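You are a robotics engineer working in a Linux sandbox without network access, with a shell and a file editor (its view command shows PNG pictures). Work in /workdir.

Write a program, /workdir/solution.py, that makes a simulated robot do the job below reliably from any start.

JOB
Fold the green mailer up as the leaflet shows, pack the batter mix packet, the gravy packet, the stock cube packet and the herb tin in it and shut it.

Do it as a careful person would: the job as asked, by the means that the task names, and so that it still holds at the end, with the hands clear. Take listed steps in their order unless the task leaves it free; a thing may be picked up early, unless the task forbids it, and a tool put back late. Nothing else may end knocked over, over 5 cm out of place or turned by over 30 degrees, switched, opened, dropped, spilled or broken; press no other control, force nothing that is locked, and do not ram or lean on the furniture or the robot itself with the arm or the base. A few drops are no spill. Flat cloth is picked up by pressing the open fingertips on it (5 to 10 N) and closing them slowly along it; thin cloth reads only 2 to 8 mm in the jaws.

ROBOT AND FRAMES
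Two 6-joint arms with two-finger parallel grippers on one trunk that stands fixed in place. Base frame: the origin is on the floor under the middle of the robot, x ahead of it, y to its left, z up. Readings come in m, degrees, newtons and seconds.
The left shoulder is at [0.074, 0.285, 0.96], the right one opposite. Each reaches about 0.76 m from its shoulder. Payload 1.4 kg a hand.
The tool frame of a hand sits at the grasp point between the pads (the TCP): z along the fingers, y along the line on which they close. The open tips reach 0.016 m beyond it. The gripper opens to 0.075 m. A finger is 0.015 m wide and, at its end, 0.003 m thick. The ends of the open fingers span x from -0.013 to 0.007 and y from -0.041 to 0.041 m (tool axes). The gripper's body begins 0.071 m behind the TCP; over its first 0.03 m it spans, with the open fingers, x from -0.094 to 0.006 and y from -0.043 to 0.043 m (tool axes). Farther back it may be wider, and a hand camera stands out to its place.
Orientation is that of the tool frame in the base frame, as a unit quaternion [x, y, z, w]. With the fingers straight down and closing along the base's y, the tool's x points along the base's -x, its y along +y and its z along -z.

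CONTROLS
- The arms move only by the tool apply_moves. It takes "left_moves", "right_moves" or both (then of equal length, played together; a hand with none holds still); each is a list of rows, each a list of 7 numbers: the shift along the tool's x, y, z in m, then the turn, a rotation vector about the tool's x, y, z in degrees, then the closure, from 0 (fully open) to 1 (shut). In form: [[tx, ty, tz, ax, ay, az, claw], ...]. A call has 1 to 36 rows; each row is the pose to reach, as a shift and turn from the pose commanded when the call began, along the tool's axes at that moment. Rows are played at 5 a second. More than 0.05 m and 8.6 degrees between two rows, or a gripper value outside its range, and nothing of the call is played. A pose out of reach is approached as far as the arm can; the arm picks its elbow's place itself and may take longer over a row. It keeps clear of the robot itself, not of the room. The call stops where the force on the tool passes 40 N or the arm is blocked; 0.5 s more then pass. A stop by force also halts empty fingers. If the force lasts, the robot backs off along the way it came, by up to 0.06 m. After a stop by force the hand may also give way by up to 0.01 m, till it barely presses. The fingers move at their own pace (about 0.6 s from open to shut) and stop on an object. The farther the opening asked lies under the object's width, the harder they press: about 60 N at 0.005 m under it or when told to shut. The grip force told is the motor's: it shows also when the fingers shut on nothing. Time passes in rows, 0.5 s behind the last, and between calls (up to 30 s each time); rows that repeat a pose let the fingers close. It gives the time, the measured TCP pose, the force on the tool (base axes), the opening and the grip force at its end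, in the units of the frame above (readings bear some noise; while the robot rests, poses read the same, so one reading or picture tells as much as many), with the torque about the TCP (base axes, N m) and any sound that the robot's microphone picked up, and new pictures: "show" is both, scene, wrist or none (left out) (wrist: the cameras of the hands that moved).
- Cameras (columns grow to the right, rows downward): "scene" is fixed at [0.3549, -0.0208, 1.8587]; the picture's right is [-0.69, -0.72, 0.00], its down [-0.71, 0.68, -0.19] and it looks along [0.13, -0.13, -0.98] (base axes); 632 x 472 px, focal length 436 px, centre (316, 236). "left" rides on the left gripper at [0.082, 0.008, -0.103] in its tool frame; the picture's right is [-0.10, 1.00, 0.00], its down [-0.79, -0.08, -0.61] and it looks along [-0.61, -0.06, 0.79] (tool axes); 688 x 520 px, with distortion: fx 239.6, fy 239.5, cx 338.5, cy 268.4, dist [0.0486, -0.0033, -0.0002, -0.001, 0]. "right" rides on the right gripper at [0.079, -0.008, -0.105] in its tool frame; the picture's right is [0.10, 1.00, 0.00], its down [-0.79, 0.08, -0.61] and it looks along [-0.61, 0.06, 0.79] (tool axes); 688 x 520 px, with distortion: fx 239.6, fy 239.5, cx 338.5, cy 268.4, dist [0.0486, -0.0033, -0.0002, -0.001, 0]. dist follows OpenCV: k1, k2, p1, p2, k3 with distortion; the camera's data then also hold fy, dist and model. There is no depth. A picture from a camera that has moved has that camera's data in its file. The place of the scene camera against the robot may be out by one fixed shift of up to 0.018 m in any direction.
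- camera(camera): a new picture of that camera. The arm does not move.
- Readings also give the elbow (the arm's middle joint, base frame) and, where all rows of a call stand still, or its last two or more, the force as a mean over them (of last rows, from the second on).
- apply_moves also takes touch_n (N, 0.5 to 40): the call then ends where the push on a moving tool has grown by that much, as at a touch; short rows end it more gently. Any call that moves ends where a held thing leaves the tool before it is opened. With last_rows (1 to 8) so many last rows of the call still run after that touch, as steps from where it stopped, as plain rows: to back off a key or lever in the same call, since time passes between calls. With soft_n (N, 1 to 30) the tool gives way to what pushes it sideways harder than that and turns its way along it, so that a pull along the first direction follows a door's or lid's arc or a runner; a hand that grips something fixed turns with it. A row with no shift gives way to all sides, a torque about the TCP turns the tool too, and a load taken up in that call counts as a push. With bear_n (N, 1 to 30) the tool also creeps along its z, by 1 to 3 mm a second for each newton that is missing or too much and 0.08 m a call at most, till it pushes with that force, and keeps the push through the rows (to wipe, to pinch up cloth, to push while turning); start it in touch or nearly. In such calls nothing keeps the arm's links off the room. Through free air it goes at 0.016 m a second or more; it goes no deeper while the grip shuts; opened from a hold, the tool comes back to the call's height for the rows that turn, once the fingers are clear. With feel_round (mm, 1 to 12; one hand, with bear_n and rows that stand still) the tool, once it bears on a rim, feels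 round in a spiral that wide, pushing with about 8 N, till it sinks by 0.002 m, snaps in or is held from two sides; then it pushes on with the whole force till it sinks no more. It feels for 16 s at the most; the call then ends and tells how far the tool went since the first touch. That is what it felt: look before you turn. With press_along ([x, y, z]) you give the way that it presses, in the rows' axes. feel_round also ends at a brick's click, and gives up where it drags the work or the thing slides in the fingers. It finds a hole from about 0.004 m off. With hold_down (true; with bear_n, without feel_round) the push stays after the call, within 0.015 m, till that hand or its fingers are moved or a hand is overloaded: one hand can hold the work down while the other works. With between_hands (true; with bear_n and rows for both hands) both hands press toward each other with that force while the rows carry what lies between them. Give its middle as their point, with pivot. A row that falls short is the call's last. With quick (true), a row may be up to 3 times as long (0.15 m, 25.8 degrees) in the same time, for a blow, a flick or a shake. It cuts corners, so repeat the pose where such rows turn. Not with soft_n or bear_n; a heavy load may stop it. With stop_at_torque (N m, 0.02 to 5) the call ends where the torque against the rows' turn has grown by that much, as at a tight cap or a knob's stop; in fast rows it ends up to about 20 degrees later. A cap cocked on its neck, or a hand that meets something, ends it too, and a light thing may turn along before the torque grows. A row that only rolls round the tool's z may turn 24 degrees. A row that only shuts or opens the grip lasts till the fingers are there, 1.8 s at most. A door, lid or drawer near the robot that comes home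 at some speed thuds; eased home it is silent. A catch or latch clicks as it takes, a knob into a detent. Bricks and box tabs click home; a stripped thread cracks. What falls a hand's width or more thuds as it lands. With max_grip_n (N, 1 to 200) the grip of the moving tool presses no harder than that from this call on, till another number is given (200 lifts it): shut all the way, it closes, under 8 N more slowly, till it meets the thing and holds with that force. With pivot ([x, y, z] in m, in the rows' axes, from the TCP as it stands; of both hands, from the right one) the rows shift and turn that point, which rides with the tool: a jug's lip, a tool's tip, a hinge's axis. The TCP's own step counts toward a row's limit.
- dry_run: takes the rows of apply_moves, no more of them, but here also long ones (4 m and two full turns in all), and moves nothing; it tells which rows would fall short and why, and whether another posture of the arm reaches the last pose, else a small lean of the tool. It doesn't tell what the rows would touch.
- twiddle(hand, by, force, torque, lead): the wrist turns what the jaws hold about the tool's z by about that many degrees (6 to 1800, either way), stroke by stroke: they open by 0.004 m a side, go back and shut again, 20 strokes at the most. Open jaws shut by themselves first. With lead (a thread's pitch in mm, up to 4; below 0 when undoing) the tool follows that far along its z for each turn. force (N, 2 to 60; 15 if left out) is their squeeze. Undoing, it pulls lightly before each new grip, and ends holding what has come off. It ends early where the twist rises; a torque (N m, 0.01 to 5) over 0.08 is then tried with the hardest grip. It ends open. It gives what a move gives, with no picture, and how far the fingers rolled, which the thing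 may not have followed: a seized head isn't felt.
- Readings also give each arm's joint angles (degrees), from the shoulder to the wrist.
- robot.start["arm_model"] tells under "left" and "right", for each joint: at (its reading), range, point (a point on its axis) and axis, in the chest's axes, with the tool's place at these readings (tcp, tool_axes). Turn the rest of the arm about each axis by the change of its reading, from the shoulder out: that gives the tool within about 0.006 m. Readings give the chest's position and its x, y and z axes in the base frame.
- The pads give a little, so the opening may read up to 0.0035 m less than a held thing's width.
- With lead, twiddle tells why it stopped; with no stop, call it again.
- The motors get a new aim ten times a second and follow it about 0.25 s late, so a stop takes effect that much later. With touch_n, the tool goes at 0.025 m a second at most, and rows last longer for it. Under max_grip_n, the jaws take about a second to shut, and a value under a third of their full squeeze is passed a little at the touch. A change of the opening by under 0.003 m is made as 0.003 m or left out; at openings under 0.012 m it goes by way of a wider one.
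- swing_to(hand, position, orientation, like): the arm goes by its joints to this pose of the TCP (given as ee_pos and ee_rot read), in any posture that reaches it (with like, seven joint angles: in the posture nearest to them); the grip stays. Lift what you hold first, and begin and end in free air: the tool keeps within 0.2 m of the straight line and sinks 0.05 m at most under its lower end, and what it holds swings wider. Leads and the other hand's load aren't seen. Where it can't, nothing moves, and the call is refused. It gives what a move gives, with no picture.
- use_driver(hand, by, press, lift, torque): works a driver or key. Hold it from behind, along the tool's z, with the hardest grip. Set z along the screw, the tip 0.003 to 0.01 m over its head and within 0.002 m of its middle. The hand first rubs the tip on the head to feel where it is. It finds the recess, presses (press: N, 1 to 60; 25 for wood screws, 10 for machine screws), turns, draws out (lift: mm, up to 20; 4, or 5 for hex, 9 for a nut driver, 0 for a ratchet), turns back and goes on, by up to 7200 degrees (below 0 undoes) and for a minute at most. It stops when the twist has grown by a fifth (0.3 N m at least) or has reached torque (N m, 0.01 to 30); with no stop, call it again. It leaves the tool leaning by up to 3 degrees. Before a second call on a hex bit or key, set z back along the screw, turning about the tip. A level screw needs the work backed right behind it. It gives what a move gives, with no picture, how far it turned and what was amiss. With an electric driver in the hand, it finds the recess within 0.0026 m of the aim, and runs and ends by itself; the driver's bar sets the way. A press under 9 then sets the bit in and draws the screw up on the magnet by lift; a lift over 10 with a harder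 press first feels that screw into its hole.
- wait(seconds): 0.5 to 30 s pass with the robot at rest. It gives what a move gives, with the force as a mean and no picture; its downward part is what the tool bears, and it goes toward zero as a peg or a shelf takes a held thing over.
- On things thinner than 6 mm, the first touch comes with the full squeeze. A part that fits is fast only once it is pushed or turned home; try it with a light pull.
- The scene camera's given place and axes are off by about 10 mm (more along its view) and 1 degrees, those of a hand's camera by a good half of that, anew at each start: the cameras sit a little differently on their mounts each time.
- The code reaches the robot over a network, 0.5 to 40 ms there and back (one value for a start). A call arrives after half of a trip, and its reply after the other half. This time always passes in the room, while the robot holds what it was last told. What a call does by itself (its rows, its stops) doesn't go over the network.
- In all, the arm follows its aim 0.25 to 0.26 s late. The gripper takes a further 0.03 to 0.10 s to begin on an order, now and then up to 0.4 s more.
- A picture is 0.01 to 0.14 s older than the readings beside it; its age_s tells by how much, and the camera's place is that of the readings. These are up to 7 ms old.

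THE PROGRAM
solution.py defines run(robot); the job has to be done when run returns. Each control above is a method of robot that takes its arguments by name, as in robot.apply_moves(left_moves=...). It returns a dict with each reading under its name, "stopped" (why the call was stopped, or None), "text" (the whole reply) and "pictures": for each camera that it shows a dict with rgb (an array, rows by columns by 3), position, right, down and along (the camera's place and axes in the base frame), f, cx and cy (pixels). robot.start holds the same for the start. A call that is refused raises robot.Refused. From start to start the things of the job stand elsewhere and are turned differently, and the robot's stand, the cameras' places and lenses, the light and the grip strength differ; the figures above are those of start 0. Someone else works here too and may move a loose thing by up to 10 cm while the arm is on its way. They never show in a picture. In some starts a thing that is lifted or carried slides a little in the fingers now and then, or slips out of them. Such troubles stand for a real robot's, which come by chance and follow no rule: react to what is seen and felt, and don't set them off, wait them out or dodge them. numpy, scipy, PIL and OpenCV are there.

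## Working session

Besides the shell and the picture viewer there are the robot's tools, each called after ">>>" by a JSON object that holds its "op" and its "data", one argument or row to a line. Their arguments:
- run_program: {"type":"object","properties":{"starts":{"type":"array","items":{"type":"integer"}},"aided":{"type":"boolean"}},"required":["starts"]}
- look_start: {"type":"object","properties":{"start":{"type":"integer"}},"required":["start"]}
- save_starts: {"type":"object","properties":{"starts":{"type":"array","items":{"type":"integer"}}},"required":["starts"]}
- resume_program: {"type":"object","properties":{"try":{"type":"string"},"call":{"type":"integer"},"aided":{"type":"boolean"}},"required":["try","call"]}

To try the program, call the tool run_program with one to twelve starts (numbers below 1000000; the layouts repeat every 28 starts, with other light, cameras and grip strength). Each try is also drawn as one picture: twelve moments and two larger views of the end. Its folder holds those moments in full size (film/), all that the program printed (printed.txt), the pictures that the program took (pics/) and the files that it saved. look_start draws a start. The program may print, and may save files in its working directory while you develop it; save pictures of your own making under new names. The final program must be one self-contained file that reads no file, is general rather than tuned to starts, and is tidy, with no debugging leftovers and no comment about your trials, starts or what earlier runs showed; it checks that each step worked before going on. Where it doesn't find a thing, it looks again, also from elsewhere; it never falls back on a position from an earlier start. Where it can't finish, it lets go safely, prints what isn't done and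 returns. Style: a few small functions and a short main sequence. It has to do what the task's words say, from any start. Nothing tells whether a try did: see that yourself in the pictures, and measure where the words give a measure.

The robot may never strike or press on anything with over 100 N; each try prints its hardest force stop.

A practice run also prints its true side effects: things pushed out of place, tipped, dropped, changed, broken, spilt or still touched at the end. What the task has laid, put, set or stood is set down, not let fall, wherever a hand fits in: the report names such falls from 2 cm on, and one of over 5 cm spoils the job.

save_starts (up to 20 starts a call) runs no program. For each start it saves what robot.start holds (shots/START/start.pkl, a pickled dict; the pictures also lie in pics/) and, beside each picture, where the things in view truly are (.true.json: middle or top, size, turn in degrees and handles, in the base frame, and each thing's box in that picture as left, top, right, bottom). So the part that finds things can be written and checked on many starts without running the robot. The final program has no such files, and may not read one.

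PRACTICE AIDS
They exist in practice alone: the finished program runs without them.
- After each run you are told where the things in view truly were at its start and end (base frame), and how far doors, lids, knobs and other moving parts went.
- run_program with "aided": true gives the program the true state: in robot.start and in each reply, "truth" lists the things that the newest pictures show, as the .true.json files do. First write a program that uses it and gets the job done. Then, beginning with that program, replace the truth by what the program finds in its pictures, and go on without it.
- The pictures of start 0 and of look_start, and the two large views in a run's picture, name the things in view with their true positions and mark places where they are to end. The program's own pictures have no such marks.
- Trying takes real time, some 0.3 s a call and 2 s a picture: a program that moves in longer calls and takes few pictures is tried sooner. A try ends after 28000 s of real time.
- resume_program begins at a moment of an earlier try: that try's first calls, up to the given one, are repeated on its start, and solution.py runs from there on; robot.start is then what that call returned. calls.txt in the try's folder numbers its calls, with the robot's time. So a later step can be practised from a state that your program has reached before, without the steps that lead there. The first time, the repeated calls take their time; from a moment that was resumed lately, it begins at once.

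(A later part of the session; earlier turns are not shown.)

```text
truly, parts that move: green mailer back wall turns from 90 (shut) to 0 (open) degrees: -0 at the start, -0 to 152.9 on the way, 91.2 at the end; green mailer right back ear turns from 90 (shut) to 0 (open) degrees: 0 at the start, -44.6 to 151.6 on the way, 90 at the end; green mailer right outer wall turns from 90 (shut) to 0 (open) degrees: -0 at the start, -0 to 90.4 on the way, 89.6 at the end; green mailer right wall top turns from 90 (shut) to 0 (open) degrees: -0 at the start, -0 to 98.1 on the way, 86.1 at the end; green mailer lid turns from 90 (shut) to 0 (open) degrees: 0 at the start, -7 to 90.9 on the way, 90.9 at the end; green mailer right lid wing turns from 90 (shut) to 0 (open) degrees: 0 at the start, 0 to 160.5 on the way, 92.7 at the end; green mailer right inner wall turns from 90 (shut) to 0 (open) degrees: -0 at the start, -0 to 102.7 on the way, 93.3 at the end; green mailer front wall turns from 90 (shut) to 0 (open) degrees: 0 at the start, 0 to 155.3 on the way, 89.2 at the end
Stopped in pack_item: the herb tin didn't get to its place
The mailer is folded, packed and shut.

start 185: the program ran to its end; ended at 1191 s after 884 calls; force stops 0; side effects: none; picture: runs/142_start185/film.png
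truly, at the start (base frame, m): green mailer middle [0.301, 0.131, 0.741], turned -76.0 degrees; batter mix packet middle [0.6, -0.206, 0.755], turned -87.0 degrees; green mailer inside top [0.304, 0.132, 0.743], turned -76.0 degrees; gravy packet middle [0.526, -0.206, 0.754], turned -92.0 degrees; stock cube packet middle [0.452, -0.206, 0.753], turned -88.0 degrees; herb tin middle [0.378, -0.206, 0.754], turned -93.0 degrees; green mailer front wall middle [0.205, 0.107, 0.741], turned to 0.0 degrees (shut 90.0, open 0.0); small steel tray middle [0.492, -0.206, 0.746], turned -90.0 degrees; green mailer right front ear middle [0.238, -0.023, 0.741], turned to -0.0 degrees (shut 90.0, open 0.0); green mailer right outer wall middle [0.335, -0.005, 0.741], turned to 0.0 degrees (shut 90.0, open 0.0); green mailer right wall top middle [0.343, -0.04, 0.741], turned to 0.0 degrees (shut 90.0, open 0.0); green mailer right inner wall middle [0.352, -0.075, 0.741], turned to 0.0 degrees (shut 90.0, open 0.0); green mailer back wall middle [0.397, 0.155, 0.741], turned to -0.0 degrees (shut 90.0, open 0.0); green mailer right back ear middle [0.428, 0.024, 0.741], turned to 0.0 degrees (shut 90.0, open 0.0); green mailer left front ear middle [0.173, 0.239, 0.741], turned to -0.0 degrees (shut 90.0, open 0.0); green mailer left outer wall middle [0.266, 0.268, 0.741], turned to 0.0 degrees (shut 90.0, open 0.0)
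truly, at the end (base frame, m): green mailer left wall top middle [0.383, 0.298, 0.807], turned to 82.2 degrees (shut 90.0, open 0.0); green mailer left outer wall middle [0.383, 0.302, 0.774], turned to 89.6 degrees (shut 90.0, open 0.0); green mailer left lid wing middle [0.383, 0.291, 0.78], turned to 89.1 degrees (shut 90.0, open 0.0); green mailer left inner wall middle [0.383, 0.295, 0.775], turned to 97.1 degrees (shut 90.0, open 0.0); green mailer right wall top middle [0.389, 0.088, 0.806], turned to 94.0 degrees (shut 90.0, open 0.0); green mailer right outer wall middle [0.389, 0.085, 0.774], turned to 89.6 degrees (shut 90.0, open 0.0); green mailer right inner wall middle [0.389, 0.092, 0.774], turned to 85.3 degrees (shut 90.0, open 0.0); green mailer right lid wing middle [0.388, 0.099, 0.78], turned to 95.1 degrees (shut 90.0, open 0.0); green mailer lid middle [0.386, 0.193, 0.804], turned to 90.9 degrees (shut 90.0, open 0.0); green mailer front wall middle [0.319, 0.191, 0.774], turned to 89.2 degrees (shut 90.0, open 0.0); green mailer tuck flap middle [0.322, 0.192, 0.773], turned to 88.8 degrees (shut 90.0, open 0.0); green mailer back wall middle [0.452, 0.195, 0.774], turned to 91.2 degrees (shut 90.0, open 0.0); small steel tray middle [0.492, -0.206, 0.746], turned -90.0 degrees
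truly, parts that move: green mailer front wall turns from 90 (shut) to 0 (open) degrees: 0 at the start, 0 to 154.6 on the way, 89.2 at the end; green mailer right front ear turns from 90 (shut) to 0 (open) degrees: -0 at the start, -56 to 157.5 on the way, 89.6 at the end; green mailer right outer wall turns from 90 (shut) to 0 (open) degrees: 0 at the start, 0 to 90.4 on the way, 89.6 at the end; green mailer right wall top turns from 90 (shut) to 0 (open) degrees: 0 at the start, 0 to 98.8 on the way, 94 at the end; green mailer right inner wall turns from 90 (shut) to 0 (open) degrees: 0 at the start, 0 to 100 on the way, 85.3 at the end; green mailer back wall turns from 90 (shut) to 0 (open) degrees: -0 at the start, -0 to 153.2 on the way, 91.2 at the end; green mailer right back ear turns from 90 (shut) to 0 (open) degrees: 0 at the start, -46.2 to 155 on the way, 90 at the end; green mailer left front ear turns from 90 (shut) to 0 (open) degrees: -0 at the start, -57 to 156.8 on the way, 89.6 at the end
The mailer is folded, packed and shut.

start 186: the program ran to its end; ended at 1337 s after 967 calls; force stops 0; side effects: none; picture: runs/142_start186/film.png
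truly, at the start (base frame, m): green mailer middle [0.372, 0.208, 0.741], turned -85.0 degrees; batter mix packet middle [0.574, -0.131, 0.755], turned -86.0 degrees; green mailer inside top [0.376, 0.209, 0.743], turned -85.0 degrees; gravy packet middle [0.5, -0.132, 0.754], turned -91.0 degrees; stock cube packet middle [0.426, -0.133, 0.753], turned -87.0 degrees; herb tin middle [0.352, -0.134, 0.754], turned -92.0 degrees; green mailer front wall middle [0.274, 0.199, 0.741], turned to 0.0 degrees (shut 90.0, open 0.0); green mailer back wall middle [0.471, 0.217, 0.741], turned to -0.0 degrees (shut 90.0, open 0.0); green mailer right outer wall middle [0.385, 0.068, 0.741], turned to 0.0 degrees (shut 90.0, open 0.0); green mailer left outer wall middle [0.36, 0.349, 0.741], turned to 0.0 degrees (shut 90.0, open 0.0); green mailer right front ear middle [0.287, 0.065, 0.741], turned to -0.0 degrees (shut 90.0, open 0.0); green mailer left front ear middle [0.263, 0.334, 0.741], turned to -0.0 degrees (shut 90.0, open 0.0); green mailer right back ear middle [0.482, 0.083, 0.741], turned to 0.0 degrees (shut 90.0, open 0.0); green mailer left back ear middle [0.457, 0.351, 0.741], turned to 0.0 degrees (shut 90.0, open 0.0); green mailer right wall top middle [0.388, 0.032, 0.741], turned to 0.0 degrees (shut 90.0, open 0.0); green mailer left wall top middle [0.356, 0.384, 0.741], turned to 0.0 degrees (shut 90.0, open 0.0)
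truly, at the end (base frame, m): green mailer left wall top middle [0.397, 0.282, 0.807], turned to 79.1 degrees (shut 90.0, open 0.0); green mailer left outer wall middle [0.397, 0.285, 0.774], turned to 89.7 degrees (shut 90.0, open 0.0); green mailer left lid wing middle [0.397, 0.274, 0.78], turned to 89.1 degrees (shut 90.0, open 0.0); green mailer left inner wall middle [0.397, 0.278, 0.776], turned to 100.2 degrees (shut 90.0, open 0.0); green mailer right wall top middle [0.4, 0.071, 0.807], turned to 81.6 degrees (shut 90.0, open 0.0); green mailer right outer wall middle [0.4, 0.068, 0.774], turned to 89.6 degrees (shut 90.0, open 0.0); green mailer right inner wall middle [0.4, 0.075, 0.775], turned to 97.7 degrees (shut 90.0, open 0.0); green mailer right lid wing middle [0.399, 0.08, 0.78], turned to 90.8 degrees (shut 90.0, open 0.0); small steel tray middle [0.466, -0.132, 0.746], turned -89.0 degrees; green mailer lid middle [0.399, 0.177, 0.804], turned to 90.9 degrees (shut 90.0, open 0.0); green mailer front wall middle [0.332, 0.176, 0.774], turned to 89.2 degrees (shut 90.0, open 0.0); green mailer tuck flap middle [0.335, 0.176, 0.773], turned to 88.8 degrees (shut 90.0, open 0.0); green mailer back wall middle [0.464, 0.177, 0.774], turned to 91.2 degrees (shut 90.0, open 0.0); leaflet middle [0.808, 0.26, 0.873], turned -97.0 degrees
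truly, parts that move: green mailer front wall turns from 90 (shut) to 0 (open) degrees: 0 at the start, 0 to 153.1 on the way, 89.2 at the end; green mailer back wall turns from 90 (shut) to 0 (open) degrees: -0 at the start, -0.1 to 151.8 on the way, 91.2 at the end; green mailer right outer wall turns from 90 (shut) to 0 (open) degrees: 0 at the start, -0.1 to 90.4 on the way, 89.6 at the end; green mailer left outer wall turns from 90 (shut) to 0 (open) degrees: 0 at the start, 0 to 90.4 on the way, 89.7 at the end; green mailer right front ear turns from 90 (shut) to 0 (open) degrees: -0 at the start, -51.3 to 155.5 on the way, 89.6 at the end; green mailer left front ear turns from 90 (shut) to 0 (open) degrees: -0 at the start, -51.3 to 160.6 on the way, 89.6 at the end; green mailer right back ear turns from 90 (shut) to 0 (open) degrees: 0 at the start, -40.9 to 155.3 on the way, 90 at the end; green mailer left back ear turns from 90 (shut) to 0 (open) degrees: 0 at the start, -40.9 to 159 on the way, 89.6 at the end
The mailer is folded, packed and shut.

start 187: the program ran to its end; ended at 1236 s after 904 calls; force stops 0; side effects: none; picture: runs/142_start187/film.png
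truly, at the start (base frame, m): green mailer middle [0.291, 0.134, 0.741], turned -63.0 degrees; batter mix packet middle [0.263, -0.238, 0.755], turned 90.0 degrees; green mailer inside top [0.295, 0.136, 0.743], turned -63.0 degrees; gravy packet middle [0.337, -0.242, 0.754], turned 85.0 degrees; stock cube packet middle [0.411, -0.245, 0.753], turned 89.0 degrees; herb tin middle [0.485, -0.249, 0.754], turned 84.0 degrees; small steel tray middle [0.371, -0.243, 0.746], turned 87.0 degrees; green mailer right outer wall middle [0.355, 0.008, 0.741], turned to 0.0 degrees (shut 90.0, open 0.0); green mailer right wall top middle [0.371, -0.024, 0.741], turned to 0.0 degrees (shut 90.0, open 0.0); green mailer right front ear middle [0.265, -0.031, 0.741], turned to -0.0 degrees (shut 90.0, open 0.0); green mailer front wall middle [0.203, 0.089, 0.741], turned to 0.0 degrees (shut 90.0, open 0.0); green mailer right back ear middle [0.439, 0.058, 0.741], turned to 0.0 degrees (shut 90.0, open 0.0); green mailer back wall middle [0.379, 0.179, 0.741], turned to -0.0 degrees (shut 90.0, open 0.0); green mailer right inner wall middle [0.388, -0.055, 0.741], turned to 0.0 degrees (shut 90.0, open 0.0); green mailer right lid wing middle [0.523, 0.116, 0.741], turned to 0.0 degrees (shut 90.0, open 0.0); green mailer left outer wall middle [0.227, 0.26, 0.741], turned to 0.0 degrees (shut 90.0, open 0.0)
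truly, at the end (base frame, m): green mailer left wall top middle [0.382, 0.301, 0.807], turned to 83.1 degrees (shut 90.0, open 0.0); green mailer left outer wall middle [0.382, 0.305, 0.774], turned to 89.6 degrees (shut 90.0, open 0.0); green mailer left lid wing middle [0.382, 0.294, 0.78], turned to 89.1 degrees (shut 90.0, open 0.0); green mailer left inner wall middle [0.382, 0.298, 0.775], turned to 96.2 degrees (shut 90.0, open 0.0); green mailer right wall top middle [0.389, 0.091, 0.807], turned to 85.6 degrees (shut 90.0, open 0.0); green mailer right outer wall middle [0.389, 0.088, 0.774], turned to 89.6 degrees (shut 90.0, open 0.0); green mailer right inner wall middle [0.389, 0.095, 0.775], turned to 93.7 degrees (shut 90.0, open 0.0); green mailer right lid wing middle [0.389, 0.101, 0.78], turned to 94.9 degrees (shut 90.0, open 0.0); green mailer lid middle [0.386, 0.196, 0.804], turned to 90.9 degrees (shut 90.0, open 0.0); green mailer front wall middle [0.319, 0.194, 0.774], turned to 89.2 degrees (shut 90.0, open 0.0); green mailer tuck flap middle [0.322, 0.194, 0.773], turned to 88.8 degrees (shut 90.0, open 0.0); green mailer back wall middle [0.452, 0.198, 0.774], turned to 91.2 degrees (shut 90.0, open 0.0); small steel tray middle [0.371, -0.243, 0.746], turned 87.0 degrees
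truly, parts that move: green mailer right outer wall turns from 90 (shut) to 0 (open) degrees: 0 at the start, 0 to 90.4 on the way, 89.6 at the end; green mailer right wall top turns from 90 (shut) to 0 (open) degrees: 0 at the start, -1 to 98.1 on the way, 85.6 at the end; green mailer right front ear turns from 90 (shut) to 0 (open) degrees: -0 at the start, -60.6 to 158.5 on the way, 89.6 at the end; green mailer front wall turns from 90 (shut) to 0 (open) degrees: 0 at the start, 0 to 156.6 on the way, 89.2 at the end; green mailer right back ear turns from 90 (shut) to 0 (open) degrees: 0 at the start, -43.5 to 158.3 on the way, 89.6 at the end; green mailer back wall turns from 90 (shut) to 0 (open) degrees: -0 at the start, -0 to 152.7 on the way, 91.2 at the end; green mailer right inner wall turns from 90 (shut) to 0 (open) degrees: 0 at the start, -0.8 to 99.6 on the way, 93.7 at the end; green mailer right lid wing turns from 90 (shut) to 0 (open) degrees: 0 at the start, 0 to 164.1 on the way, 94.9 at the end
The mailer is folded, packed and shut.

start 188: the program ran to its end; ended at 1271 s after 934 calls; force stops 0; side effects: none; picture: runs/142_start188/film.png
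truly, at the start (base frame, m): green mailer middle [0.34, 0.195, 0.741], turned -93.0 degrees; batter mix packet middle [0.244, -0.121, 0.755], turned -1.0 degrees; green mailer inside top [0.344, 0.195, 0.743], turned -93.0 degrees; gravy packet middle [0.239, -0.195, 0.754], turned -7.0 degrees; stock cube packet middle [0.233, -0.269, 0.753], turned -2.0 degrees; herb tin middle [0.227, -0.343, 0.754], turned -8.0 degrees; green mailer right outer wall middle [0.333, 0.054, 0.741], turned to 0.0 degrees (shut 90.0, open 0.0); green mailer right wall top middle [0.331, 0.019, 0.741], turned to 0.0 degrees (shut 90.0, open 0.0); green mailer right front ear middle [0.235, 0.066, 0.741], turned to -0.0 degrees (shut 90.0, open 0.0); small steel tray middle [0.236, -0.229, 0.746], turned -5.0 degrees; green mailer right inner wall middle [0.329, -0.017, 0.741], turned to 0.0 degrees (shut 90.0, open 0.0); green mailer right back ear middle [0.431, 0.055, 0.741], turned to 0.0 degrees (shut 90.0, open 0.0); green mailer front wall middle [0.242, 0.201, 0.741], turned to 0.0 degrees (shut 90.0, open 0.0); green mailer back wall middle [0.439, 0.19, 0.741], turned to -0.0 degrees (shut 90.0, open 0.0); green mailer right lid wing middle [0.531, 0.063, 0.741], turned to 0.0 degrees (shut 90.0, open 0.0); green mailer lid middle [0.537, 0.184, 0.741], turned to 0.0 degrees (shut 90.0, open 0.0)
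truly, at the end (base frame, m): green mailer left wall top middle [0.388, 0.3, 0.807], turned to 80.7 degrees (shut 90.0, open 0.0); green mailer left outer wall middle [0.388, 0.303, 0.774], turned to 89.6 degrees (shut 90.0, open 0.0); green mailer left lid wing middle [0.388, 0.292, 0.78], turned to 89.1 degrees (shut 90.0, open 0.0); green mailer left inner wall middle [0.388, 0.296, 0.776], turned to 98.5 degrees (shut 90.0, open 0.0); green mailer right wall top middle [0.4, 0.09, 0.807], turned to 86.1 degrees (shut 90.0, open 0.0); green mailer right outer wall middle [0.4, 0.086, 0.774], turned to 89.6 degrees (shut 90.0, open 0.0); green mailer right inner wall middle [0.4, 0.094, 0.775], turned to 93.2 degrees (shut 90.0, open 0.0); green mailer right lid wing middle [0.399, 0.098, 0.78], turned to 91.4 degrees (shut 90.0, open 0.0); green mailer lid middle [0.394, 0.195, 0.804], turned to 90.9 degrees (shut 90.0, open 0.0); green mailer front wall middle [0.327, 0.191, 0.774], turned to 89.2 degrees (shut 90.0, open 0.0); green mailer tuck flap middle [0.33, 0.191, 0.773], turned to 88.8 degrees (shut 90.0, open 0.0); green mailer back wall middle [0.46, 0.199, 0.774], turned to 91.2 degrees (shut 90.0, open 0.0); small steel tray middle [0.236, -0.229, 0.746], turned -5.0 degrees
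truly, parts that move: green mailer right outer wall turns from 90 (shut) to 0 (open) degrees: 0 at the start, 0 to 90.4 on the way, 89.6 at the end; green mailer right wall top turns from 90 (shut) to 0 (open) degrees: 0 at the start, 0 to 97.8 on the way, 86.1 at the end; green mailer right front ear turns from 90 (shut) to 0 (open) degrees: -0 at the start, -56.2 to 157.4 on the way, 89.6 at the end; green mailer right inner wall turns from 90 (shut) to 0 (open) degrees: 0 at the start, 0 to 103.9 on the way, 93.2 at the end; green mailer right back ear turns from 90 (shut) to 0 (open) degrees: 0 at the start, -42.9 to 157.5 on the way, 90 at the end; green mailer front wall turns from 90 (shut) to 0 (open) degrees: 0 at the start, 0 to 154.8 on the way, 89.2 at the end; green mailer back wall turns from 90 (shut) to 0 (open) degrees: -0 at the start, -0 to 152.5 on the way, 91.2 at the end; green mailer right lid wing turns from 90 (shut) to 0 (open) degrees: 0 at the start, -0.3 to 158.3 on the way, 91.4 at the end
The mailer is folded, packed and shut.

start 189: the program ran to its end; ended at 1198 s after 881 calls; force stops 0; side effects: none; picture: runs/142_start189/film.png
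truly, at the start (base frame, m): green mailer middle [0.414, 0.092, 0.741], turned -101.0 degrees; batter mix packet middle [0.533, -0.244, 0.755], turned -33.0 degrees; green mailer inside top [0.418, 0.091, 0.743], turned -101.0 degrees; gravy packet middle [0.489, -0.304, 0.754], turned -38.0 degrees; stock cube packet middle [0.445, -0.363, 0.753], turned -34.0 degrees; herb tin middle [0.401, -0.423, 0.754], turned -39.0 degrees; green mailer right front ear middle [0.291, -0.021, 0.741], turned to -0.0 degrees (shut 90.0, open 0.0); green mailer front wall middle [0.317, 0.112, 0.741], turned to 0.0 degrees (shut 90.0, open 0.0); green mailer right outer wall middle [0.386, -0.046, 0.741], turned to 0.0 degrees (shut 90.0, open 0.0); green mailer right wall top middle [0.378, -0.081, 0.741], turned to 0.0 degrees (shut 90.0, open 0.0); green mailer right inner wall middle [0.371, -0.116, 0.741], turned to 0.0 degrees (shut 90.0, open 0.0); green mailer right back ear middle [0.483, -0.06, 0.741], turned to 0.0 degrees (shut 90.0, open 0.0); green mailer left front ear middle [0.345, 0.243, 0.741], turned to -0.0 degrees (shut 90.0, open 0.0); small steel tray middle [0.469, -0.331, 0.746], turned -36.0 degrees; green mailer back wall middle [0.511, 0.072, 0.741], turned to -0.0 degrees (shut 90.0, open 0.0); green mailer left outer wall middle [0.442, 0.23, 0.741], turned to 0.0 degrees (shut 90.0, open 0.0)
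truly, at the end (base frame, m): green mailer middle [0.378, 0.197, 0.741], turned -86.0 degrees; green mailer left wall top middle [0.37, 0.302, 0.807], turned to 82.4 degrees (shut 90.0, open 0.0); green mailer left outer wall middle [0.37, 0.305, 0.774], turned to 89.6 degrees (shut 90.0, open 0.0); green mailer left lid wing middle [0.37, 0.294, 0.78], turned to 89.1 degrees (shut 90.0, open 0.0); green mailer left inner wall middle [0.37, 0.298, 0.775], turned to 96.9 degrees (shut 90.0, open 0.0); green mailer right wall top middle [0.385, 0.092, 0.806], turned to 92.9 degrees (shut 90.0, open 0.0); green mailer right outer wall middle [0.385, 0.088, 0.774], turned to 89.6 degrees (shut 90.0, open 0.0); green mailer right lid wing middle [0.384, 0.1, 0.78], turned to 91.0 degrees (shut 90.0, open 0.0); green mailer right inner wall middle [0.385, 0.095, 0.774], turned to 86.4 degrees (shut 90.0, open 0.0); green mailer lid middle [0.378, 0.197, 0.804], turned to 90.9 degrees (shut 90.0, open 0.0); green mailer front wall middle [0.311, 0.192, 0.774], turned to 89.2 degrees (shut 90.0, open 0.0); green mailer tuck flap middle [0.314, 0.192, 0.773], turned to 88.8 degrees (shut 90.0, open 0.0); green mailer back wall middle [0.443, 0.201, 0.774], turned to 91.2 degrees (shut 90.0, open 0.0); small steel tray middle [0.469, -0.331, 0.746], turned -36.0 degrees
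truly, parts that move: green mailer right front ear turns from 90 (shut) to 0 (open) degrees: -0 at the start, -54.4 to 156.5 on the way, 89.6 at the end; green mailer front wall turns from 90 (shut) to 0 (open) degrees: 0 at the start, 0 to 154.4 on the way, 89.2 at the end; green mailer right outer wall turns from 90 (shut) to 0 (open) degrees: 0 at the start, 0 to 90.4 on the way, 89.6 at the end; green mailer right wall top turns from 90 (shut) to 0 (open) degrees: 0 at the start, -0.9 to 98.5 on the way, 92.9 at the end; green mailer right inner wall turns from 90 (shut) to 0 (open) degrees: 0 at the start, -0.7 to 99.8 on the way, 86.4 at the end; green mailer right back ear turns from 90 (shut) to 0 (open) degrees: 0 at the start, -50.1 to 158.4 on the way, 90 at the end; green mailer left front ear turns from 90 (shut) to 0 (open) degrees: -0 at the start, -56.2 to 159.7 on the way, 89.6 at the end; green mailer back wall turns from 90 (shut) to 0 (open) degrees: -0 at the start, -0 to 154.6 on the way, 91.2 at the end
The mailer is folded, packed and shut.

start 190: the program ran to its end; ended at 1348 s after 986 calls; force stops 0; side effects: none; picture: runs/142_start190/film.png
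truly, at the start (base frame, m): green mailer middle [0.424, 0.2, 0.741], turned -27.0 degrees; batter mix packet middle [0.523, -0.161, 0.755], turned 16.0 degrees; green mailer inside top [0.426, 0.203, 0.743], turned -27.0 degrees; gravy packet middle [0.54, -0.233, 0.754], turned 11.0 degrees; stock cube packet middle [0.557, -0.305, 0.753], turned 15.0 degrees; herb tin middle [0.574, -0.377, 0.754], turned 10.0 degrees; green mailer front wall middle [0.379, 0.111, 0.741], turned to 0.0 degrees (shut 90.0, open 0.0); green mailer left front ear middle [0.259, 0.173, 0.741], turned to -0.0 degrees (shut 90.0, open 0.0); green mailer right front ear middle [0.5, 0.052, 0.741], turned to -0.0 degrees (shut 90.0, open 0.0); green mailer left outer wall middle [0.298, 0.263, 0.741], turned to -0.0 degrees (shut 90.0, open 0.0); green mailer left wall top middle [0.266, 0.279, 0.741], turned to -0.0 degrees (shut 90.0, open 0.0); green mailer right outer wall middle [0.55, 0.136, 0.741], turned to 0.0 degrees (shut 90.0, open 0.0); green mailer left inner wall middle [0.234, 0.295, 0.741], turned to -0.0 degrees (shut 90.0, open 0.0); green mailer back wall middle [0.469, 0.288, 0.741], turned to -0.0 degrees (shut 90.0, open 0.0); green mailer right wall top middle [0.582, 0.12, 0.741], turned to 0.0 degrees (shut 90.0, open 0.0); green mailer left back ear middle [0.347, 0.348, 0.741], turned to 0.0 degrees (shut 90.0, open 0.0)
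truly, at the end (base frame, m): green mailer left wall top middle [0.369, 0.298, 0.807], turned to 83.5 degrees (shut 90.0, open 0.0); green mailer left lid wing middle [0.369, 0.29, 0.78], turned to 89.1 degrees (shut 90.0, open 0.0); green mailer left outer wall middle [0.368, 0.301, 0.774], turned to 89.6 degrees (shut 90.0, open 0.0); green mailer left inner wall middle [0.369, 0.294, 0.775], turned to 95.8 degrees (shut 90.0, open 0.0); green mailer right wall top middle [0.382, 0.088, 0.806], turned to 94.1 degrees (shut 90.0, open 0.0); green mailer right outer wall middle [0.382, 0.085, 0.774], turned to 89.6 degrees (shut 90.0, open 0.0); green mailer right inner wall middle [0.381, 0.092, 0.774], turned to 85.3 degrees (shut 90.0, open 0.0); green mailer right lid wing middle [0.381, 0.097, 0.78], turned to 92.3 degrees (shut 90.0, open 0.0); green mailer lid middle [0.375, 0.193, 0.804], turned to 90.9 degrees (shut 90.0, open 0.0); green mailer front wall middle [0.308, 0.189, 0.774], turned to 89.2 degrees (shut 90.0, open 0.0); green mailer tuck flap middle [0.311, 0.189, 0.773], turned to 88.8 degrees (shut 90.0, open 0.0); green mailer back wall middle [0.441, 0.197, 0.774], turned to 91.2 degrees (shut 90.0, open 0.0); small steel tray middle [0.549, -0.266, 0.746], turned 13.0 degrees
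truly, parts that move: green mailer front wall turns from 90 (shut) to 0 (open) degrees: 0 at the start, 0 to 154.8 on the way, 89.2 at the end; green mailer left front ear turns from 90 (shut) to 0 (open) degrees: -0 at the start, -57.7 to 158.3 on the way, 89.6 at the end; green mailer right front ear turns from 90 (shut) to 0 (open) degrees: -0 at the start, -54.2 to 158.7 on the way, 89.6 at the end; green mailer left outer wall turns from 90 (shut) to 0 (open) degrees: -0 at the start, -0 to 90.4 on the way, 89.6 at the end; green mailer left wall top turns from 90 (shut) to 0 (open) degrees: -0 at the start, -0 to 99.6 on the way, 83.5 at the end; green mailer right outer wall turns from 90 (shut) to 0 (open) degrees: 0 at the start, 0 to 90.4 on the way, 89.6 at the end; green mailer left inner wall turns from 90 (shut) to 0 (open) degrees: -0 at the start, -0 to 97.4 on the way, 95.8 at the end; green mailer back wall turns from 90 (shut) to 0 (open) degrees: -0 at the start, -0 to 151.5 on the way, 91.2 at the end
Stopped in pack_item: the herb tin didn't get to its place
The mailer is folded, packed and shut.

start 191: the program ran to its end; ended at 1276 s after 930 calls; force stops 0; side effects: none; picture: runs/142_start191/film.png
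truly, at the start (base frame, m): green mailer middle [0.483, 0.165, 0.741], turned -150.0 degrees; batter mix packet middle [0.577, -0.483, 0.755], turned -173.0 degrees; green mailer inside top [0.485, 0.162, 0.743], turned -150.0 degrees; gravy packet middle [0.572, -0.409, 0.754], turned -179.0 degrees; stock cube packet middle [0.568, -0.335, 0.753], turned -174.0 degrees; herb tin middle [0.563, -0.261, 0.754], turned -180.0 degrees; green mailer right inner wall middle [0.299, 0.06, 0.741], turned to 0.0 degrees (shut 90.0, open 0.0); green mailer right wall top middle [0.329, 0.077, 0.741], turned to 0.0 degrees (shut 90.0, open 0.0); green mailer right outer wall middle [0.36, 0.095, 0.741], turned to 0.0 degrees (shut 90.0, open 0.0); green mailer right back ear middle [0.414, 0.014, 0.741], turned to 0.0 degrees (shut 90.0, open 0.0); green mailer right front ear middle [0.317, 0.183, 0.741], turned to -0.0 degrees (shut 90.0, open 0.0); green mailer right lid wing middle [0.476, -0.067, 0.741], turned to 0.0 degrees (shut 90.0, open 0.0); green mailer back wall middle [0.532, 0.079, 0.741], turned to -0.0 degrees (shut 90.0, open 0.0); green mailer front wall middle [0.433, 0.251, 0.741], turned to 0.0 degrees (shut 90.0, open 0.0); green mailer lid middle [0.58, -0.005, 0.741], turned to 0.0 degrees (shut 90.0, open 0.0); green mailer tuck flap middle [0.627, -0.086, 0.741], turned to -0.0 degrees (shut 90.0, open 0.0)
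truly, at the end (base frame, m): green mailer left wall top middle [0.378, 0.296, 0.807], turned to 79.6 degrees (shut 90.0, open 0.0); green mailer left outer wall middle [0.378, 0.299, 0.774], turned to 89.7 degrees (shut 90.0, open 0.0); green mailer left lid wing middle [0.378, 0.288, 0.78], turned to 89.1 degrees (shut 90.0, open 0.0); green mailer left inner wall middle [0.378, 0.292, 0.776], turned to 99.7 degrees (shut 90.0, open 0.0); green mailer right wall top middle [0.395, 0.086, 0.807], turned to 83.4 degrees (shut 90.0, open 0.0); green mailer right outer wall middle [0.395, 0.083, 0.774], turned to 89.6 degrees (shut 90.0, open 0.0); green mailer right inner wall middle [0.395, 0.09, 0.775], turned to 95.9 degrees (shut 90.0, open 0.0); green mailer right lid wing middle [0.394, 0.095, 0.78], turned to 91.0 degrees (shut 90.0, open 0.0); green mailer lid middle [0.387, 0.191, 0.804], turned to 90.9 degrees (shut 90.0, open 0.0); green mailer front wall middle [0.32, 0.185, 0.774], turned to 89.2 degrees (shut 90.0, open 0.0); green mailer tuck flap middle [0.323, 0.186, 0.773], turned to 88.8 degrees (shut 90.0, open 0.0); green mailer back wall middle [0.452, 0.196, 0.774], turned to 91.2 degrees (shut 90.0, open 0.0); small steel tray middle [0.57, -0.375, 0.746], turned -176.0 degrees
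truly, parts that move: green mailer right inner wall turns from 90 (shut) to 0 (open) degrees: 0 at the start, 0 to 99.3 on the way, 95.9 at the end; green mailer right wall top turns from 90 (shut) to 0 (open) degrees: 0 at the start, 0 to 98.3 on the way, 83.4 at the end; green mailer right outer wall turns from 90 (shut) to 0 (open) degrees: 0 at the start, -0.1 to 90.4 on the way, 89.6 at the end; green mailer right back ear turns from 90 (shut) to 0 (open) degrees: 0 at the start, -46.5 to 154.6 on the way, 90 at the end; green mailer right front ear turns from 90 (shut) to 0 (open) degrees: -0 at the start, -50.4 to 154.1 on the way, 89.6 at the end; green mailer right lid wing turns from 90 (shut) to 0 (open) degrees: 0 at the start, -1.1 to 157.8 on the way, 91 at the end; green mailer back wall turns from 90 (shut) to 0 (open) degrees: -0 at the start, -0 to 153.5 on the way, 91.2 at the end; green mailer front wall turns from 90 (shut) to 0 (open) degrees: 0 at the start, 0 to 153 on the way, 89.2 at the end
The mailer is folded, packed and shut.

start 192: the program ran to its end; ended at 1310 s after 946 calls; force stops 0; side effects: none; picture: runs/142_start192/film.png
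truly, at the start (base frame, m): green mailer middle [0.408, 0.207, 0.741], turned -109.0 degrees; batter mix packet middle [0.427, -0.161, 0.755], turned 16.0 degrees; green mailer inside top [0.411, 0.205, 0.743], turned -109.0 degrees; gravy packet middle [0.443, -0.233, 0.754], turned 11.0 degrees; stock cube packet middle [0.46, -0.305, 0.753], turned 15.0 degrees; herb tin middle [0.477, -0.377, 0.754], turned 10.0 degrees; green mailer right outer wall middle [0.362, 0.073, 0.741], turned to 0.0 degrees (shut 90.0, open 0.0); green mailer right wall top middle [0.351, 0.039, 0.741], turned to 0.0 degrees (shut 90.0, open 0.0); green mailer right front ear middle [0.272, 0.111, 0.741], turned to -0.0 degrees (shut 90.0, open 0.0); green mailer right inner wall middle [0.339, 0.006, 0.741], turned to 0.0 degrees (shut 90.0, open 0.0); green mailer right back ear middle [0.457, 0.048, 0.741], turned to 0.0 degrees (shut 90.0, open 0.0); green mailer front wall middle [0.314, 0.239, 0.741], turned to 0.0 degrees (shut 90.0, open 0.0); green mailer back wall middle [0.501, 0.175, 0.741], turned to -0.0 degrees (shut 90.0, open 0.0); green mailer right lid wing middle [0.556, 0.028, 0.741], turned to 0.0 degrees (shut 90.0, open 0.0); green mailer lid middle [0.594, 0.143, 0.741], turned to 0.0 degrees (shut 90.0, open 0.0); green mailer left front ear middle [0.358, 0.366, 0.741], turned to -0.0 degrees (shut 90.0, open 0.0)
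truly, at the end (base frame, m): green mailer left wall top middle [0.397, 0.288, 0.807], turned to 83.6 degrees (shut 90.0, open 0.0); green mailer left outer wall middle [0.397, 0.291, 0.774], turned to 89.6 degrees (shut 90.0, open 0.0); green mailer left lid wing middle [0.397, 0.28, 0.78], turned to 89.1 degrees (shut 90.0, open 0.0); green mailer left inner wall middle [0.397, 0.284, 0.775], turned to 95.7 degrees (shut 90.0, open 0.0); green mailer right wall top middle [0.4, 0.077, 0.807], turned to 84.7 degrees (shut 90.0, open 0.0); green mailer right outer wall middle [0.4, 0.074, 0.774], turned to 89.6 degrees (shut 90.0, open 0.0); green mailer right inner wall middle [0.4, 0.081, 0.775], turned to 94.6 degrees (shut 90.0, open 0.0); green mailer right lid wing middle [0.399, 0.086, 0.78], turned to 91.8 degrees (shut 90.0, open 0.0); green mailer lid middle [0.399, 0.183, 0.804], turned to 90.9 degrees (shut 90.0, open 0.0); green mailer front wall middle [0.332, 0.182, 0.774], turned to 89.2 degrees (shut 90.0, open 0.0); green mailer tuck flap middle [0.335, 0.182, 0.773], turned to 88.8 degrees (shut 90.0, open 0.0); green mailer back wall middle [0.464, 0.183, 0.774], turned to 91.2 degrees (shut 90.0, open 0.0); small steel tray middle [0.451, -0.266, 0.746], turned 13.0 degrees
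truly, parts that move: green mailer right outer wall turns from 90 (shut) to 0 (open) degrees: 0 at the start, 0 to 90.4 on the way, 89.6 at the end; green mailer right wall top turns from 90 (shut) to 0 (open) degrees: 0 at the start, -0.7 to 98.2 on the way, 84.7 at the end; green mailer right front ear turns from 90 (shut) to 0 (open) degrees: -0 at the start, -54.2 to 158.3 on the way, 89.6 at the end; green mailer right inner wall turns from 90 (shut) to 0 (open) degrees: 0 at the start, -0.6 to 97.3 on the way, 94.6 at the end; green mailer right back ear turns from 90 (shut) to 0 (open) degrees: 0 at the start, -42.1 to 156.9 on the way, 90 at the end; green mailer front wall turns from 90 (shut) to 0 (open) degrees: 0 at the start, 0 to 153.9 on the way, 89.2 at the end; green mailer back wall turns from 90 (shut) to 0 (open) degrees: -0 at the start, -0.1 to 152.2 on the way, 91.2 at the end; green mailer right lid wing turns from 90 (shut) to 0 (open) degrees: 0 at the start, 0 to 158.9 on the way, 91.8 at the end
The mailer is folded, packed and shut.

start 193: the program ran to its end; ended at 1294 s after 963 calls; force stops 0; side effects: none; picture: runs/142_start193/film.png
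truly, at the start (base frame, m): green mailer middle [0.461, 0.276, 0.741], turned -84.0 degrees; batter mix packet middle [0.385, -0.156, 0.755], turned 80.0 degrees; green mailer inside top [0.465, 0.276, 0.743], turned -84.0 degrees; gravy packet middle [0.457, -0.172, 0.754], turned 75.0 degrees; stock cube packet middle [0.529, -0.188, 0.753], turned 79.0 degrees; herb tin middle [0.602, -0.204, 0.754], turned 74.0 degrees; green mailer right front ear middle [0.378, 0.131, 0.741], turned to -0.0 degrees (shut 90.0, open 0.0); green mailer front wall middle [0.362, 0.265, 0.741], turned to 0.0 degrees (shut 90.0, open 0.0); green mailer right outer wall middle [0.476, 0.136, 0.741], turned to 0.0 degrees (shut 90.0, open 0.0); green mailer right wall top middle [0.479, 0.1, 0.741], turned to 0.0 degrees (shut 90.0, open 0.0); green mailer right inner wall middle [0.483, 0.065, 0.741], turned to 0.0 degrees (shut 90.0, open 0.0); green mailer right back ear middle [0.572, 0.152, 0.741], turned to 0.0 degrees (shut 90.0, open 0.0); pot stand frame middle [0.555, -0.565, 0.749], turned -90.0 degrees; green mailer left front ear middle [0.349, 0.4, 0.741], turned to -0.0 degrees (shut 90.0, open 0.0); green mailer back wall middle [0.559, 0.287, 0.741], turned to -0.0 degrees (shut 90.0, open 0.0); green mailer left outer wall middle [0.446, 0.416, 0.741], turned to 0.0 degrees (shut 90.0, open 0.0)
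truly, at the end (base frame, m): green mailer left wall top middle [0.364, 0.304, 0.807], turned to 83.7 degrees (shut 90.0, open 0.0); green mailer left outer wall middle [0.363, 0.307, 0.774], turned to 89.6 degrees (shut 90.0, open 0.0); green mailer left lid wing middle [0.364, 0.296, 0.78], turned to 89.1 degrees (shut 90.0, open 0.0); green mailer left inner wall middle [0.364, 0.3, 0.775], turned to 95.7 degrees (shut 90.0, open 0.0); green mailer right wall top middle [0.383, 0.095, 0.807], turned to 86.5 degrees (shut 90.0, open 0.0); green mailer right outer wall middle [0.384, 0.091, 0.774], turned to 89.6 degrees (shut 90.0, open 0.0); green mailer right lid wing middle [0.382, 0.102, 0.78], turned to 89.1 degrees (shut 90.0, open 0.0); green mailer right inner wall middle [0.383, 0.098, 0.775], turned to 92.8 degrees (shut 90.0, open 0.0); green mailer lid middle [0.374, 0.199, 0.804], turned to 90.9 degrees (shut 90.0, open 0.0); green mailer front wall middle [0.307, 0.193, 0.774], turned to 89.2 degrees (shut 90.0, open 0.0); green mailer tuck flap middle [0.31, 0.193, 0.773], turned to 88.8 degrees (shut 90.0, open 0.0); green mailer back wall middle [0.439, 0.206, 0.774], turned to 91.2 degrees (shut 90.0, open 0.0); small steel tray middle [0.49, -0.179, 0.746], turned 77.0 degrees
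truly, parts that move: green mailer right front ear turns from 90 (shut) to 0 (open) degrees: -0 at the start, -54.4 to 161.9 on the way, 89.6 at the end; green mailer front wall turns from 90 (shut) to 0 (open) degrees: 0 at the start, 0 to 154.2 on the way, 89.2 at the end; green mailer right outer wall turns from 90 (shut) to 0 (open) degrees: 0 at the start, 0 to 90.4 on the way, 89.6 at the end; green mailer right wall top turns from 90 (shut) to 0 (open) degrees: 0 at the start, 0 to 98 on the way, 86.5 at the end; green mailer right inner wall turns from 90 (shut) to 0 (open) degrees: 0 at the start, 0 to 99.9 on the way, 92.8 at the end; green mailer right back ear turns from 90 (shut) to 0 (open) degrees: 0 at the start, -33.2 to 159.8 on the way, 90 at the end; green mailer left front ear turns from 90 (shut) to 0 (open) degrees: -0 at the start, -55.4 to 157.2 on the way, 89.6 at the end; green mailer back wall turns from 90 (shut) to 0 (open) degrees: -0 at the start, -0 to 149.7 on the way, 91.2 at the end
The mailer is folded, packed and shut.
```

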